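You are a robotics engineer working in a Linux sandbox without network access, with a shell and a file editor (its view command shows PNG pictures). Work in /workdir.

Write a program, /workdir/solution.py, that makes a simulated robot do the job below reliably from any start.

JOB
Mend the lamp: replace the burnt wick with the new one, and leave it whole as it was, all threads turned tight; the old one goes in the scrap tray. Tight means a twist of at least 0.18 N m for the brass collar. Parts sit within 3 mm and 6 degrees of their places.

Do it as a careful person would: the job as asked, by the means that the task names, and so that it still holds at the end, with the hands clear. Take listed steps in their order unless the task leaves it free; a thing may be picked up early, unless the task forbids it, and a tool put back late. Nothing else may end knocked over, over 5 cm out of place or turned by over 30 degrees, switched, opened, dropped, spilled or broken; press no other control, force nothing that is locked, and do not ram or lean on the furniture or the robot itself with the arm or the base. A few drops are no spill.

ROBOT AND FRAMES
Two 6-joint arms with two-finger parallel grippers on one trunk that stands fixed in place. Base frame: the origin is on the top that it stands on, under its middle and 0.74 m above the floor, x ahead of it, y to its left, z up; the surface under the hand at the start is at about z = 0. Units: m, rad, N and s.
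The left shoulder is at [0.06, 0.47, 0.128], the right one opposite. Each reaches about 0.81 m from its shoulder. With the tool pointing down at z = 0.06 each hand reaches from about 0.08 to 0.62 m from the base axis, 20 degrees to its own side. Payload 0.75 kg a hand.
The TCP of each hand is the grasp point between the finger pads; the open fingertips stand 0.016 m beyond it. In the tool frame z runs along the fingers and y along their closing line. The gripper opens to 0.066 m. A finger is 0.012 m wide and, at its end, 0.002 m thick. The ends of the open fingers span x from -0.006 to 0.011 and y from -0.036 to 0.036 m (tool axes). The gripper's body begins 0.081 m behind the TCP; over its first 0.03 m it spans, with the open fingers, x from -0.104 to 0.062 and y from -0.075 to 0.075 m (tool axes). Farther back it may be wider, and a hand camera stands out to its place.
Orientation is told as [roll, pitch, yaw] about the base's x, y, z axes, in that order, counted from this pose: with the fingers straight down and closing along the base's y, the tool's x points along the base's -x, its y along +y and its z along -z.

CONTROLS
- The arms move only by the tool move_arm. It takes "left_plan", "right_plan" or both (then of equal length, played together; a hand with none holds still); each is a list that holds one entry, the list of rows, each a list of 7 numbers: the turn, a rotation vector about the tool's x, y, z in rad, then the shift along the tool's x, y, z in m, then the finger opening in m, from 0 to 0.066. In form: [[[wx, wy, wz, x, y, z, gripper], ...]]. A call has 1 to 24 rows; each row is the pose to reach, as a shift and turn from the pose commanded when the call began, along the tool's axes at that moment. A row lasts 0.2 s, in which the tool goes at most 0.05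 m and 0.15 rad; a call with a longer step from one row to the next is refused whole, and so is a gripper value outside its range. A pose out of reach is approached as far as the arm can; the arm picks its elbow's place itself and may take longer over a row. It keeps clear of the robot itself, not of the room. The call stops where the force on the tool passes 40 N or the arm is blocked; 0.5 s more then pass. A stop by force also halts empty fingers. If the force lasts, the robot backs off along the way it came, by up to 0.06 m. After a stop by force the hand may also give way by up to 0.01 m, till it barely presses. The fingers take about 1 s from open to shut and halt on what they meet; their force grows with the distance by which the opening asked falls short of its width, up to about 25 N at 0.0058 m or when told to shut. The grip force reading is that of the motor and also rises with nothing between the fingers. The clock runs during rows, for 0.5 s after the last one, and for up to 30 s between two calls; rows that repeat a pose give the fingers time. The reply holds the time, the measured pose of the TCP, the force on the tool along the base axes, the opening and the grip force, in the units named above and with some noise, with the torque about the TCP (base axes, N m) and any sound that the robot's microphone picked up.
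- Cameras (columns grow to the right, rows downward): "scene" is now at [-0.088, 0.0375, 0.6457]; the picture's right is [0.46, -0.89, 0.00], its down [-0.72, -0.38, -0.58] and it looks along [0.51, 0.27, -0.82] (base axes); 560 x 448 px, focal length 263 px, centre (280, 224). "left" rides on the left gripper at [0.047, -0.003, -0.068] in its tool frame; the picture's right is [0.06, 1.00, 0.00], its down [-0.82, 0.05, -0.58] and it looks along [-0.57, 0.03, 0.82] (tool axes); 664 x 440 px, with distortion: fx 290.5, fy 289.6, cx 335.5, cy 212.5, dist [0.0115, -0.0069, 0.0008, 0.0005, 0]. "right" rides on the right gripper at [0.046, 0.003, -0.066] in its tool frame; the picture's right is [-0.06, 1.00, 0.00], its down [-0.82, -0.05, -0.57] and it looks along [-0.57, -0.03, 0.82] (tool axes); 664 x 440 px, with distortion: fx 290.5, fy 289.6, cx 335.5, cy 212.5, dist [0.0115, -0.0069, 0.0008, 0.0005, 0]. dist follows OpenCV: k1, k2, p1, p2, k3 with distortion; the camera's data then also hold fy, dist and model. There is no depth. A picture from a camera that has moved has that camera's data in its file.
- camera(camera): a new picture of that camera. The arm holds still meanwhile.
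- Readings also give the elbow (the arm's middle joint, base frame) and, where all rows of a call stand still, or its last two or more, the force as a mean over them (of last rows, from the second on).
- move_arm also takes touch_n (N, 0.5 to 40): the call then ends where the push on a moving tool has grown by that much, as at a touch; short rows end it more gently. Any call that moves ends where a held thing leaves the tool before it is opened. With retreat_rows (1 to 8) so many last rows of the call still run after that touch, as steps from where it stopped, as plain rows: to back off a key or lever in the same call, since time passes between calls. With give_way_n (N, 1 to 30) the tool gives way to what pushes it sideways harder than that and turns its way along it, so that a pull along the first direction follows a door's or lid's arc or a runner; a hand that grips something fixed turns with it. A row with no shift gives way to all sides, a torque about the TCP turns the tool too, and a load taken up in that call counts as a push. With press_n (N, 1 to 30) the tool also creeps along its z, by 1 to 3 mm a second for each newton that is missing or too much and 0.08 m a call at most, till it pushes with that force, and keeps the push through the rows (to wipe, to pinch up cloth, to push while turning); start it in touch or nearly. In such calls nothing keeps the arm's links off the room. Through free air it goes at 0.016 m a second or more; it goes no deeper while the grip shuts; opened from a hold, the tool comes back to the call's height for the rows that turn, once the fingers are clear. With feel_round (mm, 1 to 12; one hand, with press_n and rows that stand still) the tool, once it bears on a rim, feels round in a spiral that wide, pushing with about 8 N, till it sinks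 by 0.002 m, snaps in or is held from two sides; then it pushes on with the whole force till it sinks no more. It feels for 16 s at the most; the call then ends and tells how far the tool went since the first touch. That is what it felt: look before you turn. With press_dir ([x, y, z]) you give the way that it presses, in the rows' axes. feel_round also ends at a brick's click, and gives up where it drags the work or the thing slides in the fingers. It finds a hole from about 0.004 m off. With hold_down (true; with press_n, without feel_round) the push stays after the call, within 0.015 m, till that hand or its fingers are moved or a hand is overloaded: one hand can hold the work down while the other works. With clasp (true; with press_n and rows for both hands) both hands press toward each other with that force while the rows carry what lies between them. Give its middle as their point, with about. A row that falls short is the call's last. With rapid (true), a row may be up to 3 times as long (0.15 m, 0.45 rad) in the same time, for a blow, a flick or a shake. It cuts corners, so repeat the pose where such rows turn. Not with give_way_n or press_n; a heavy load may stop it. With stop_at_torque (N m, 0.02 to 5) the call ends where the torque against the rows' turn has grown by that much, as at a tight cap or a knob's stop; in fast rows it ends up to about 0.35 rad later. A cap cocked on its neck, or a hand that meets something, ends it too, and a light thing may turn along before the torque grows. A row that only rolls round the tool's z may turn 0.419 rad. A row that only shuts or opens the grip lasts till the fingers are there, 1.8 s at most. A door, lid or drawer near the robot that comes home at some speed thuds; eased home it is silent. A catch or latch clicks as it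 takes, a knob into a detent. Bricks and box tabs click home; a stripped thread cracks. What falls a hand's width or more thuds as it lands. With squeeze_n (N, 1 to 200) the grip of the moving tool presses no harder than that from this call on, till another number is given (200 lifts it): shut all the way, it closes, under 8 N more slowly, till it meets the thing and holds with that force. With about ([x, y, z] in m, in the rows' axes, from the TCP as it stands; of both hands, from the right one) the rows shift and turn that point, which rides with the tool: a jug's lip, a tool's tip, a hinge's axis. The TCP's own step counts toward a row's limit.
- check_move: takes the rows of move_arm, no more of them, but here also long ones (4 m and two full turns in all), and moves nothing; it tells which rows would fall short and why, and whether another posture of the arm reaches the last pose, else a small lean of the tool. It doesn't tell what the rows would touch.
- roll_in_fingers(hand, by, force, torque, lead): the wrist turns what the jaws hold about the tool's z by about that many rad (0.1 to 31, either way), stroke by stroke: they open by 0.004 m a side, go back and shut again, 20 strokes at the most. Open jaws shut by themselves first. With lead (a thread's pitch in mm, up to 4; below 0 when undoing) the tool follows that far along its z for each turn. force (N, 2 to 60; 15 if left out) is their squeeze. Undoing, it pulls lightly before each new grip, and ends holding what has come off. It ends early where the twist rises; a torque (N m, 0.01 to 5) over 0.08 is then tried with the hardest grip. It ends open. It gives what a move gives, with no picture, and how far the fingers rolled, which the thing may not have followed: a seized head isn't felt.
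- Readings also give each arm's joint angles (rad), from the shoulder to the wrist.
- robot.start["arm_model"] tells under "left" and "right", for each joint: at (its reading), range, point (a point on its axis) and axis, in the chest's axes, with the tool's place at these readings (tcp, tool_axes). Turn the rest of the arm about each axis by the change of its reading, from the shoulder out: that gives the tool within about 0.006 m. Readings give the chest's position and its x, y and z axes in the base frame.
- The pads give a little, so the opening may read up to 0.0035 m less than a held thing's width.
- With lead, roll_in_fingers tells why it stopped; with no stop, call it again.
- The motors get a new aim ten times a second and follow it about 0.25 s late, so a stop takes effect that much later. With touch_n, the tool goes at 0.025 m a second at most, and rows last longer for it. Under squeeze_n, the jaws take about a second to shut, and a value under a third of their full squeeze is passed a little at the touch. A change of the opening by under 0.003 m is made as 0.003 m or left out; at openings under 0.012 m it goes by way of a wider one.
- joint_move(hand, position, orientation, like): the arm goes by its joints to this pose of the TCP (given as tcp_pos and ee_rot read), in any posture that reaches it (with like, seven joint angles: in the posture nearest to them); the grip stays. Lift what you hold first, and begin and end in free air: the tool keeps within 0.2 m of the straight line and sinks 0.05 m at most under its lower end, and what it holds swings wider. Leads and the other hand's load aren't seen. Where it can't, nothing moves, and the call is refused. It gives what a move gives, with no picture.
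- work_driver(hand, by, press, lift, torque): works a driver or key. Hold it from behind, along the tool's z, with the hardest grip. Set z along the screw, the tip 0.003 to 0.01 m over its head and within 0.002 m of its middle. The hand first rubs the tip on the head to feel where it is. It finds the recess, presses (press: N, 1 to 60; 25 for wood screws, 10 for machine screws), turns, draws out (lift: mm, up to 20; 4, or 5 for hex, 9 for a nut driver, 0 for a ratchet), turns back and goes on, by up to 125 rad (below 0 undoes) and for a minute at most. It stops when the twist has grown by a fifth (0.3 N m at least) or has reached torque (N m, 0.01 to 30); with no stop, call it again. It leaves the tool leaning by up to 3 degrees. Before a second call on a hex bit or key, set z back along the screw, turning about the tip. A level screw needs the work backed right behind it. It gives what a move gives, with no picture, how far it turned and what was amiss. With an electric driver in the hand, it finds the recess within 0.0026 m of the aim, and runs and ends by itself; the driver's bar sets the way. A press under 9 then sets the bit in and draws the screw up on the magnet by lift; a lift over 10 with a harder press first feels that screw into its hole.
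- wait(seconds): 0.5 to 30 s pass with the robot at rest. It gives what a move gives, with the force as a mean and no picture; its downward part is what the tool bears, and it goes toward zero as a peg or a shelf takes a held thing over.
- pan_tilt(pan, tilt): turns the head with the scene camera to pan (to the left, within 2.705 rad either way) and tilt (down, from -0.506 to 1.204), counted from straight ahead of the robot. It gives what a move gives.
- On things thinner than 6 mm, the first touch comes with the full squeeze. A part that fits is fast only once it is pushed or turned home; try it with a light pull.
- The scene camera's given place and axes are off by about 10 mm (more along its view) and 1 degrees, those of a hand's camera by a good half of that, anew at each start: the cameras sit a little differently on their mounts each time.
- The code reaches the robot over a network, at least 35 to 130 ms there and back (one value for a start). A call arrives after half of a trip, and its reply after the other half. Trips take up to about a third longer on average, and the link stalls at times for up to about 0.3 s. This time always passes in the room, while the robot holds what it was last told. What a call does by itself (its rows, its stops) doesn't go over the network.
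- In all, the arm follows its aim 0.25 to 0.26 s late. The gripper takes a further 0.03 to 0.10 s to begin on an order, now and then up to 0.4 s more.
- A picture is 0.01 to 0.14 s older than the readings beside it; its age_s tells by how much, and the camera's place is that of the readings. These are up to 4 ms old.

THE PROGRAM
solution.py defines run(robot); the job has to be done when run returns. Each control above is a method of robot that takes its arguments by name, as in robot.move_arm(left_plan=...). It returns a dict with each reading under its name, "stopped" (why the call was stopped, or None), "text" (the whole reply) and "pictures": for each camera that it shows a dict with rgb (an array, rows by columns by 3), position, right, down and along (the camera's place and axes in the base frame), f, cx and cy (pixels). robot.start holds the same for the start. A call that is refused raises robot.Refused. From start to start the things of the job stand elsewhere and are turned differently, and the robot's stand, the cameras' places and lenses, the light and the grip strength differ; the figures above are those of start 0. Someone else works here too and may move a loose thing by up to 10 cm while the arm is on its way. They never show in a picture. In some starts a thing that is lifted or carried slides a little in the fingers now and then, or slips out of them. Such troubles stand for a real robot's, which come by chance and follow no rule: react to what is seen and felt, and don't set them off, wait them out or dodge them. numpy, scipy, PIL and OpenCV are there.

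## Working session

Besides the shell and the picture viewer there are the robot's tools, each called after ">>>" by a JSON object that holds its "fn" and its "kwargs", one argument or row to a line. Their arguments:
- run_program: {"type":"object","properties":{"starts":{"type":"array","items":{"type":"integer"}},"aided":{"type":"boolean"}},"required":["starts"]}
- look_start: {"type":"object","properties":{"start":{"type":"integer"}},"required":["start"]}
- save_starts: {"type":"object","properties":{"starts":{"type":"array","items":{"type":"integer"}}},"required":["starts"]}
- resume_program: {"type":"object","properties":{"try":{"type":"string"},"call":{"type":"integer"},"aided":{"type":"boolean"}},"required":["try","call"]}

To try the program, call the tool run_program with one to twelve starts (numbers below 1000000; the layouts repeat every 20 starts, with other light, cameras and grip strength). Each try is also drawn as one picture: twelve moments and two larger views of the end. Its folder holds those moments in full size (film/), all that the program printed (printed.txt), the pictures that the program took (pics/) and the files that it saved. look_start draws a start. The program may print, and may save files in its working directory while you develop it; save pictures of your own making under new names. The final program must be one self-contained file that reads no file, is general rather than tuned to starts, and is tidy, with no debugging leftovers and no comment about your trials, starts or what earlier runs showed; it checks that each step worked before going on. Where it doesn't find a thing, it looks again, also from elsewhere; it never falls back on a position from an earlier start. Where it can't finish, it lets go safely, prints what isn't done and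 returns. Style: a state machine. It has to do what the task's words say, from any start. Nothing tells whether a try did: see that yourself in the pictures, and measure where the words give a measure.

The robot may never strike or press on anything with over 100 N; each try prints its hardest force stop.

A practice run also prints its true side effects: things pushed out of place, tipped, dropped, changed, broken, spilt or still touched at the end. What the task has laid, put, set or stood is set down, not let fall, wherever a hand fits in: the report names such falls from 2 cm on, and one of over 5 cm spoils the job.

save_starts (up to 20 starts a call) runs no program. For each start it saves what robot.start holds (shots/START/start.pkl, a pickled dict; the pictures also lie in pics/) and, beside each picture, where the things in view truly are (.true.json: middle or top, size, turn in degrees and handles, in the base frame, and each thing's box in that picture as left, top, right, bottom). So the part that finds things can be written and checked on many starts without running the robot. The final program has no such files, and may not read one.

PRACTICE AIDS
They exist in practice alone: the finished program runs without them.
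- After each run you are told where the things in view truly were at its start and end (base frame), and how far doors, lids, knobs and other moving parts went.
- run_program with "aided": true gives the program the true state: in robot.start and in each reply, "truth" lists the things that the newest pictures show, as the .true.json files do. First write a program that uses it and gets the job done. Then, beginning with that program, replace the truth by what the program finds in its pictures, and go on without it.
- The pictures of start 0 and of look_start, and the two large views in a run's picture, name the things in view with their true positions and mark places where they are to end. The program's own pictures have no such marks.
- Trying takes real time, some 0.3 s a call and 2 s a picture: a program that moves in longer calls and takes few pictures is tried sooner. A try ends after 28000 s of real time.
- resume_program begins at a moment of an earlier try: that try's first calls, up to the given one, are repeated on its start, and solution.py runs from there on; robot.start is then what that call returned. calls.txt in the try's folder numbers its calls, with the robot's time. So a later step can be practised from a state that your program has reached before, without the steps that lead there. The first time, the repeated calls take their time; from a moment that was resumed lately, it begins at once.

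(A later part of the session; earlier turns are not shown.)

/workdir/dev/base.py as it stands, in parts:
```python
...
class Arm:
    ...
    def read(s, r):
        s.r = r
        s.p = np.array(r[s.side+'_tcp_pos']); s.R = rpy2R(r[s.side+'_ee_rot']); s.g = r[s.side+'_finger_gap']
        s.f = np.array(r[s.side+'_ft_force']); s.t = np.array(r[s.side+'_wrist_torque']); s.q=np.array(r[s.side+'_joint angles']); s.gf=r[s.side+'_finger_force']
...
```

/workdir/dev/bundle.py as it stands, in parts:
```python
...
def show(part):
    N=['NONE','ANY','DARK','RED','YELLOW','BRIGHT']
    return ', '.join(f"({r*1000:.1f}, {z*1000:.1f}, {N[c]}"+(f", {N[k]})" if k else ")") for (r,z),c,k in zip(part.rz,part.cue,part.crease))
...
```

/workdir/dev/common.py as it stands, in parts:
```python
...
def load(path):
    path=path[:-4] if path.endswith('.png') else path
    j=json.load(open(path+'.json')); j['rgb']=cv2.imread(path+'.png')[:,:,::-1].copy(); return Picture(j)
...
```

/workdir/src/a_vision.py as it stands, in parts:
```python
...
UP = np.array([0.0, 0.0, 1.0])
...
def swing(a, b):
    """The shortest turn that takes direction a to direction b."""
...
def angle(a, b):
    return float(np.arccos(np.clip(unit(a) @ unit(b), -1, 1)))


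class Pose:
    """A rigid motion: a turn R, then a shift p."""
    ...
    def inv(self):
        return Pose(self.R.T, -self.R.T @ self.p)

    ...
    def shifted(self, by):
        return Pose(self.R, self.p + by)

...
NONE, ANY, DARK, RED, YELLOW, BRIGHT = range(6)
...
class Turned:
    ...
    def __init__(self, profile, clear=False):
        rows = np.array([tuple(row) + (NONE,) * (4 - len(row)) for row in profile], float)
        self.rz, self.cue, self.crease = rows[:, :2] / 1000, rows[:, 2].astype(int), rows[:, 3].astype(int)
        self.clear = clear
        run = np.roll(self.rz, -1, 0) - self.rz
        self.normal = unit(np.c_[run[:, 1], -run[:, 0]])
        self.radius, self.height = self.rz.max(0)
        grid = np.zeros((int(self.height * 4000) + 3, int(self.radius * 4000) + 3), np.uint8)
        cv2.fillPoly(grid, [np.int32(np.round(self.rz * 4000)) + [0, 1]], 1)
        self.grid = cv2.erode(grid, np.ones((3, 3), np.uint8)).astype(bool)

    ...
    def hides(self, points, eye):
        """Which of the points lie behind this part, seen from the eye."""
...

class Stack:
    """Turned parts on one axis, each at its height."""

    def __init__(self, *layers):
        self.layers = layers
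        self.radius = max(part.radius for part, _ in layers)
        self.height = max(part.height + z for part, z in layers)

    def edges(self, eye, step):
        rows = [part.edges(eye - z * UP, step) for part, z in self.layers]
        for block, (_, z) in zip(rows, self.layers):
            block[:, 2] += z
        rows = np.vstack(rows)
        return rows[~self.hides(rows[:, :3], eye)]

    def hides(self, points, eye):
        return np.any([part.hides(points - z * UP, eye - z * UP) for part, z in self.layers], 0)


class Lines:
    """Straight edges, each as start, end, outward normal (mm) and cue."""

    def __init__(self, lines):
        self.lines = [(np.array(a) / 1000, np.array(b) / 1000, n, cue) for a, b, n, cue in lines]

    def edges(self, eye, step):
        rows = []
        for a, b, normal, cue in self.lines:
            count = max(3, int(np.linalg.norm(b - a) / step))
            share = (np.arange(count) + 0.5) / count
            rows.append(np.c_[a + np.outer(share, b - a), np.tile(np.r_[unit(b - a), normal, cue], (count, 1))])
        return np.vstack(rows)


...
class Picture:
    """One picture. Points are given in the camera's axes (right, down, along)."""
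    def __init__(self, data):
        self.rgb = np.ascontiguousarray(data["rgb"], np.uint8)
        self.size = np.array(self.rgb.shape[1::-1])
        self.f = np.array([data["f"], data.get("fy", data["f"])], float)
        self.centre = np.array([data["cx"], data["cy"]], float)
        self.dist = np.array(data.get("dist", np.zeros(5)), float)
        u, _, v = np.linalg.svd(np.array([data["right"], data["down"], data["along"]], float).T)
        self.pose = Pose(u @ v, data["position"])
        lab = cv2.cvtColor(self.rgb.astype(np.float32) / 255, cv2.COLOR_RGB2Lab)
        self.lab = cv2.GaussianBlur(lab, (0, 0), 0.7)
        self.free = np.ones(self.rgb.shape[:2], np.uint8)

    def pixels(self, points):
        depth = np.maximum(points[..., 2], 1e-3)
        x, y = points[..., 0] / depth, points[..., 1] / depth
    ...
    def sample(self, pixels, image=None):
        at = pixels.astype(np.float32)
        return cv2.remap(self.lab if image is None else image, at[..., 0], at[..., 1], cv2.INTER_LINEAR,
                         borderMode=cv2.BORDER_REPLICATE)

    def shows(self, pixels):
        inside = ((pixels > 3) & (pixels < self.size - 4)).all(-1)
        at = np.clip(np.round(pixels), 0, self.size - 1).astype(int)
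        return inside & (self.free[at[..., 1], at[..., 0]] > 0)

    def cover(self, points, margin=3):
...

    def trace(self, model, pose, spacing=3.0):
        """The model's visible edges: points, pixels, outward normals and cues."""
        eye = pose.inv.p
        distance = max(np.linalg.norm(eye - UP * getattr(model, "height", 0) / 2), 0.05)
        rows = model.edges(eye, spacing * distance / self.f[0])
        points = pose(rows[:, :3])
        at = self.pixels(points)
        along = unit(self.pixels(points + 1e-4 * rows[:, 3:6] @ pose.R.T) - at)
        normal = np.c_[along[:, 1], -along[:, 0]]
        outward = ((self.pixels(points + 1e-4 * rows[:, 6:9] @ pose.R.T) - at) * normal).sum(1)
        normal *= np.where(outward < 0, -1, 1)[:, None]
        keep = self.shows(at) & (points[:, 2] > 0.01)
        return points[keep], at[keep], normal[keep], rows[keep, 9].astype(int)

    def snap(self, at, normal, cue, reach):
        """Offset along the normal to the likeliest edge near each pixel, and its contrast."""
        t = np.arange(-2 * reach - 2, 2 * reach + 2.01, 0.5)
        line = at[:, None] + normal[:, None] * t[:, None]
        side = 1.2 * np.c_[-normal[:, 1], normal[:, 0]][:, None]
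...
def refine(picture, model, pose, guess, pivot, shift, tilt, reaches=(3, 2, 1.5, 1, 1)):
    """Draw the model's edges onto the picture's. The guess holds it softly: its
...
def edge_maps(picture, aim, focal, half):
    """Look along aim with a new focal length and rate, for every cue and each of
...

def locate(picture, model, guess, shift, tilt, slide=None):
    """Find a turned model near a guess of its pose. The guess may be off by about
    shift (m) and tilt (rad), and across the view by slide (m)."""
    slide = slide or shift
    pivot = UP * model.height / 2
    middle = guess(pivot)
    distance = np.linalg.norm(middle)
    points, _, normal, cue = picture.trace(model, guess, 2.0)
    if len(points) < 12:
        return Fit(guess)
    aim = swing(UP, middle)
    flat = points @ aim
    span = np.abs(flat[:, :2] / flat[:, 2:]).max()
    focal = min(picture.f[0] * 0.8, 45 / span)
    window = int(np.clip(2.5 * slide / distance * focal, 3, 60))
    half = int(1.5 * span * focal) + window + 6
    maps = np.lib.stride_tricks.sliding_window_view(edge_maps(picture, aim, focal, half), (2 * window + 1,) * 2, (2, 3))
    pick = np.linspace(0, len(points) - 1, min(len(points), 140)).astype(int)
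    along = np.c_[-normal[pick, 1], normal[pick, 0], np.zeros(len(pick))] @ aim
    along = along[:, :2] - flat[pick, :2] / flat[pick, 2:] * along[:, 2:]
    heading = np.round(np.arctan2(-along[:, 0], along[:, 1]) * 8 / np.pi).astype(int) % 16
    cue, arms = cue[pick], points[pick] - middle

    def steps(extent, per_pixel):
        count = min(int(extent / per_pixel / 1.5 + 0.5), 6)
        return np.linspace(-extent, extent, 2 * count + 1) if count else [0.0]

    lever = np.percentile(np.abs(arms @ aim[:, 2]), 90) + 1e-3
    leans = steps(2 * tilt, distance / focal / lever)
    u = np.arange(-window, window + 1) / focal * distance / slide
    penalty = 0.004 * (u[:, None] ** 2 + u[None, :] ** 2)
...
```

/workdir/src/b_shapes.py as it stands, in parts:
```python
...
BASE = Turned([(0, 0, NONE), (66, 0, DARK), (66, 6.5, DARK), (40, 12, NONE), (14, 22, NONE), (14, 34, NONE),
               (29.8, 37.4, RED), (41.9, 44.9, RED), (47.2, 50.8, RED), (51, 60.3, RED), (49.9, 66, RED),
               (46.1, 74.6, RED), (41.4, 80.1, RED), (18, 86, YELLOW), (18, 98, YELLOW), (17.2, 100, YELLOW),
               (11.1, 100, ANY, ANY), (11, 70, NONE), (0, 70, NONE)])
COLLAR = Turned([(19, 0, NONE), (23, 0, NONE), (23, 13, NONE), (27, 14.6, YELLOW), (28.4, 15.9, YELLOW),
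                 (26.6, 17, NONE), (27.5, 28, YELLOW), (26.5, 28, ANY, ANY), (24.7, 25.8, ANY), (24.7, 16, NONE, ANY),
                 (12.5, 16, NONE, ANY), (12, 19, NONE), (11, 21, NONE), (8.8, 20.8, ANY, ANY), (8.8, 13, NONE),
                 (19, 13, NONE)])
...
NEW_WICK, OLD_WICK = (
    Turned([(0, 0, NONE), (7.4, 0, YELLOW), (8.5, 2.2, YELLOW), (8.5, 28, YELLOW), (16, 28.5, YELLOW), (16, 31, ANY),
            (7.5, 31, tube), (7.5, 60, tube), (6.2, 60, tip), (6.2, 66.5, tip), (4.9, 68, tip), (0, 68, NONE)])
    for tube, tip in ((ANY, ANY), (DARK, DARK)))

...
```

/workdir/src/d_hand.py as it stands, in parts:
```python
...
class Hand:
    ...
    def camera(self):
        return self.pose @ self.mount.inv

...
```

```bash
cd /workdir; python3 - <<'EOF'
s=open('src/a_vision.py').read()
a=s.index('class Stack:'); b=s.index('class Lines:')
s=s[:a]+'''class Stack:
    """Turned parts on one axis, each at its height. Screens only hide what lies behind them."""

    def __init__(self, *layers, screens=()):
        self.layers, self.screens = layers, tuple(screens)
        self.radius = max(part.radius for part, _ in layers)
        self.height = max(part.height + z for part, z in layers)

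    def edges(self, eye, step):
        rows = [part.edges(eye - z * UP, step) for part, z in self.layers]
        for block, (_, z) in zip(rows, self.layers):
            block[:, 2] += z
        rows = np.vstack(rows)
        for part, z in self.layers + self.screens:
            rows = rows[~part.hides(rows[:, :3] - z * UP, eye - z * UP)]
        return rows


'''+s[b:]
s=s.replace('''        self.free = np.ones(self.rgb.shape[:2], np.uint8)

    def pixels''','''        self.free = np.ones(self.rgb.shape[:2], np.uint8)
        self.slot = None

    def pixels''')
s=s.replace('''        keep = self.shows(at) & (points[:, 2] > 0.01)
''','''        keep = self.shows(at)
        if self.slot:
            tool, gap = self.slot
            inside = tool.inv(points)
            keep |= (np.abs(inside[:, 1]) < gap / 2) & (inside[:, 2] < 0.016) & self.frames(at)
        keep &= points[:, 2] > 0.01
''')
s=s.replace('''    def shows(self, pixels):
        inside = ((pixels > 3) & (pixels < self.size - 4)).all(-1)
        at = np.clip(np.round(pixels), 0, self.size - 1).astype(int)
        return inside & (self.free[at[..., 1], at[..., 0]] > 0)
''','''    def frames(self, pixels):
        return ((pixels > 3) & (pixels < self.size - 4)).all(-1)

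    def shows(self, pixels):
        at = np.clip(np.round(pixels), 0, self.size - 1).astype(int)
        return self.frames(pixels) & (self.free[at[..., 1], at[..., 0]] > 0)
''')
s=s.replace('''        self.radius, self.height = self.rz.max(0)
''','''        self.radius, self.height = self.rz.max(0)
        a = np.linspace(0, 2 * np.pi, 16, endpoint=False)
        self.hull = np.vstack([np.c_[r * np.cos(a), r * np.sin(a), np.full(16, z)] for r, z in self.rz])
''')
s=s.replace('''    pick = np.linspace(0, len(points) - 1, min(len(points), 140)).astype(int)
    along = np.c_[-normal[pick, 1], normal[pick, 0], np.zeros(len(pick))] @ aim
    along = along[:, :2] - flat[pick, :2] / flat[pick, 2:] * along[:, 2:]
    heading = np.round(np.arctan2(-along[:, 0], along[:, 1]) * 8 / np.pi).astype(int) % 16
    cue, arms = cue[pick], points[pick] - middle
''','''    points, heading, cue = template(points, normal, cue, aim, 140)
    arms = points - middle
''')
s=s.replace('''def locate(picture''','''def template(points, normal, cue, aim, most):
    """Some of the traced edge points, with their directions in the maps that look along aim."""
    pick = np.linspace(0, len(points) - 1, min(len(points), most)).astype(int)
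    flat = points[pick] @ aim
    along = np.c_[-normal[pick, 1], normal[pick, 0], np.zeros(len(pick))] @ aim
    along = along[:, :2] - flat[:, :2] / flat[:, 2:] * along[:, 2:]
    return points[pick], np.round(np.arctan2(-along[:, 0], along[:, 1]) * 8 / np.pi).astype(int) % 16, cue[pick]


def locate(picture''')
s+='''

def search(picture, camera, model, rests, centre, radius):
    """Fits of a thing that rests on the table, in one of the given ways, within
    radius of centre. The best comes first."""
    view, size = camera.inv, max(model.height, 2 * model.radius)
    distance = np.linalg.norm(view(centre))
    focal = min(picture.f[0], 50 * distance / size)
    aim = swing(UP, view(centre))
    half = int(min(focal * (1.3 * radius + size) / distance, 1.1 * focal))
    maps = edge_maps(picture, aim, focal, half)
    cell = 0.14 * distance
    u = np.arange(-cell / 2, cell / 2, 1.2 * distance / focal)
    shifts = np.stack(np.meshgrid(u, u, [0]), -1).reshape(-1, 3) @ view.R.T
    u = cell * np.arange(-int(radius / cell + 0.5), int(radius / cell + 0.5) + 1)
    trials = []
    for offset in np.stack(np.meshgrid(u, u, [0]), -1).reshape(-1, 3):
        if np.linalg.norm(offset) > radius + cell / 2:
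            continue
        for rest in rests:
            pose = view @ rest.shifted(centre * [1, 1, 0] + offset)
            points, _, normal, cue = picture.trace(model, pose, 2.0, masked=False)
            if len(points) < 12:
                continue
            points, heading, cue = template(points, normal, cue, aim, 60)
            seen = (points + shifts[:, None]) @ aim
            at = np.clip(np.round(seen[..., :2] / np.maximum(seen[..., 2:], 0.01) * focal) + half, 0, 2 * half)
            score = maps[cue, heading, at[..., 1].astype(int), at[..., 0].astype(int)].mean(1)
            trials.append((score.max(), pose.shifted(shifts[score.argmax()])))
    trials.sort(key=lambda trial: -trial[0])
    pivot, starts = UP * model.height / 2, []
    for _, pose in trials[:80]:
        if len(starts) < 8 and all(np.linalg.norm(pose(pivot) - other(pivot)) > size / 3
                                   or angle(pose.axis, other.axis) > 1 for other in starts):
            starts.append(pose)
    fits = [refine(picture, model, pose, pose, pivot, 0.02 * distance, 0.06, (2, 1.5, 1, 1)) for pose in starts]
    return sorted(fits, key=lambda fit: -fit.merit)


def plan_view(picture, camera, centre, radius, height):
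    """The picture laid onto a level plane in 3 mm cells: their places, colours and whether they show."""
    u = np.arange(-radius, radius, 0.003)
    places = np.stack(np.broadcast_arrays(centre[0] + u[:, None], centre[1] + u[None, :], height), -1)
    seen = camera.inv(places)
    at = picture.pixels(seen)
    return places, picture.sample(at), picture.shows(at) & (seen[..., 2] > 0.3 * np.linalg.norm(seen, axis=2))


def find_red(picture, camera, centre, radius):
    """The point that lies deepest in a patch of the scrap tray's red, and how deep."""
    places, colour, shown = plan_view(picture, camera, centre, radius, 0.012)
    light, a, b = colour.transpose(2, 0, 1)
    red = (shown & (a > 4 + 0.45 * light) & (a > 0.9 * b)).astype(np.uint8)
    red = cv2.morphologyEx(red, cv2.MORPH_CLOSE, np.ones((7, 7), np.uint8))
    depth = cv2.distanceTransform(np.pad(red, 1), cv2.DIST_L2, 5)[1:-1, 1:-1] * 0.003
    best = places[np.unravel_index(depth.argmax(), depth.shape)]
    deep = (depth >= 0.85 * depth.max()) & (np.linalg.norm(places - best, axis=2) < 0.07)
    return places[deep].mean(0) * [1, 1, 0], float(depth.max())
'''
s=s.replace("def trace(self, model, pose, spacing=3.0):","def trace(self, model, pose, spacing=3.0, masked=True):")
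s=s.replace("        keep = self.shows(at)\n        if self.slot","        keep = self.shows(at) if masked else self.frames(at)\n        if self.slot")
open('src/a_vision.py','w').write(s)
s=open('src/b_shapes.py').read()
s=s.replace("((ANY, ANY), (DARK, DARK))","((YELLOW, ANY), (DARK, DARK))")
open('src/b_shapes.py','w').write(s)
EOF
cd dev; cat > t18.py <<'EOF'
from common import *
from b_shapes import *
import time
LAMP=Stack((BASE,0),(COLLAR,.091))
for s in range(20):
    st=pickle.load(open(f'../shots/{s}/start.pkl','rb')); T={}
    for f in glob.glob(f'../shots/{s}/pics/*.true.json'):
        j=json.load(open(f)); j=j if isinstance(j,list) else j.get('things',j)
        for t in j: T[t['name']]=t
    pic=Picture(st['pictures']['scene']); t0=time.time(); out=[]
    for name,model in (('oil lamp base',LAMP),('new wick',Stack((NEW_WICK,0)))):
        F=search(pic,pic.pose,model,[Pose()],np.array([0.25,0.05,0]),0.33)
        e=[((pic.pose@f.pose).p-T[name]['centre'])[:2]*1000 for f in F]
        oth=[f.merit for f,x in zip(F,e) if np.linalg.norm(x)>45]
        out.append('%s m=%.2f s=%.2f n=%d err=%s other=%.2f'%(name[:3],F[0].merit,F[0].support,F[0].count,e[0].round(0),max(oth+[-1])))
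    p,d=find_red(pic,pic.pose,np.array([0.25,0.25,0]),0.4)
    print(s,*out,'tray',((p-T['scrap tray']['centre'])[:2]*1000).round(0) if 'scrap tray' in T else p,'%.3f'%d,'%.1fs'%(time.time()-t0))
EOF
python3 t18.py
```

```text
0 oil m=0.66 s=0.67 n=149 err=[5. 2.] other=0.37 new m=0.56 s=0.80 n=28 err=[4. 1.] other=0.38 tray [3. 3.] 0.060 1.1s
1 oil m=0.65 s=0.65 n=163 err=[-1. 11.] other=0.33 new m=0.49 s=0.70 n=28 err=[-1.  9.] other=0.45 tray [-3. 14.] 0.060 1.1s
2 oil m=0.63 s=0.64 n=134 err=[27.  5.] other=0.37 new m=0.47 s=0.74 n=26 err=[24.  5.] other=0.35 tray [23.  2.] 0.057 0.9s
3 oil m=0.64 s=0.64 n=128 err=[-1.  6.] other=0.37 new m=0.58 s=0.83 n=28 err=[-1.  3.] other=0.38 tray [ 4. 11.] 0.060 0.8s
4 oil m=0.56 s=0.60 n=129 err=[4. 2.] other=0.30 new m=0.44 s=0.75 n=24 err=[3. 1.] other=0.38 tray [-16. -13.] 0.057 0.9s
5 oil m=0.58 s=0.59 n=120 err=[4. 6.] other=0.36 new m=0.42 s=0.70 n=24 err=[2. 1.] other=0.37 tray [-5.  9.] 0.057 0.9s
6 oil m=0.64 s=0.64 n=123 err=[ 4. -4.] other=0.39 new m=0.49 s=0.83 n=24 err=[ 2. -3.] other=0.48 tray [ 9. -1.] 0.060 0.9s
7 oil m=0.64 s=0.65 n=139 err=[11. 14.] other=0.32 new m=0.61 s=0.87 n=28 err=[13. 13.] other=0.44 tray [-1.  9.] 0.057 0.9s
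8 oil m=0.62 s=0.63 n=160 err=[2. 6.] other=0.33 new m=0.46 s=0.67 n=28 err=[-5.  6.] other=0.43 tray [3. 5.] 0.060 1.1s
9 oil m=0.59 s=0.60 n=157 err=[20. 21.] other=0.31 new m=0.62 s=0.83 n=30 err=[18. 19.] other=0.38 tray [17. 23.] 0.057 0.9s
10 oil m=0.59 s=0.60 n=146 err=[24.  6.] other=0.30 new m=0.57 s=0.81 n=28 err=[26.  2.] other=0.31 tray [18.  9.] 0.060 0.9s
11 oil m=0.64 s=0.64 n=157 err=[ 2. -6.] other=0.36 new m=0.52 s=0.80 n=26 err=[  8. -13.] other=0.43 tray [ 1. -2.] 0.060 1.0s
12 oil m=0.64 s=0.65 n=131 err=[15. -2.] other=0.43 new m=0.56 s=0.80 n=28 err=[11. -1.] other=0.39 tray [13. -5.] 0.057 0.9s
13 oil m=0.60 s=0.60 n=120 err=[9. 0.] other=0.39 new m=0.47 s=0.73 n=26 err=[ 5. -1.] other=0.38 tray [ 6. -3.] 0.057 0.9s
14 oil m=0.63 s=0.63 n=139 err=[ 13. -13.] other=0.39 new m=0.63 s=0.84 n=30 err=[ 19. -14.] other=0.43 tray [  9. -11.] 0.060 1.0s
15 oil m=0.59 s=0.60 n=129 err=[ 2. 11.] other=0.33 new m=0.50 s=0.85 n=24 err=[ 0. 10.] other=0.47 tray [-6.  9.] 0.057 0.9s
16 oil m=0.62 s=0.63 n=150 err=[ 7. 10.] other=0.34 new m=0.50 s=0.71 n=28 err=[6. 7.] other=0.38 tray [1. 8.] 0.057 1.0s
17 oil m=0.61 s=0.63 n=124 err=[ 8. 21.] other=0.34 new m=0.41 s=0.75 n=22 err=[ 3. 17.] other=0.35 tray [ 7. 23.] 0.060 0.9s
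18 oil m=0.61 s=0.63 n=165 err=[ -5. -18.] other=0.30 new m=0.51 s=0.74 n=28 err=[ -7. -19.] other=0.31 tray [-16. -27.] 0.057 1.1s
19 oil m=0.67 s=0.67 n=157 err=[6. 6.] other=0.38 new m=0.56 s=0.80 n=28 err=[9. 4.] other=0.42 tray [6. 8.] 0.060 1.2s
```

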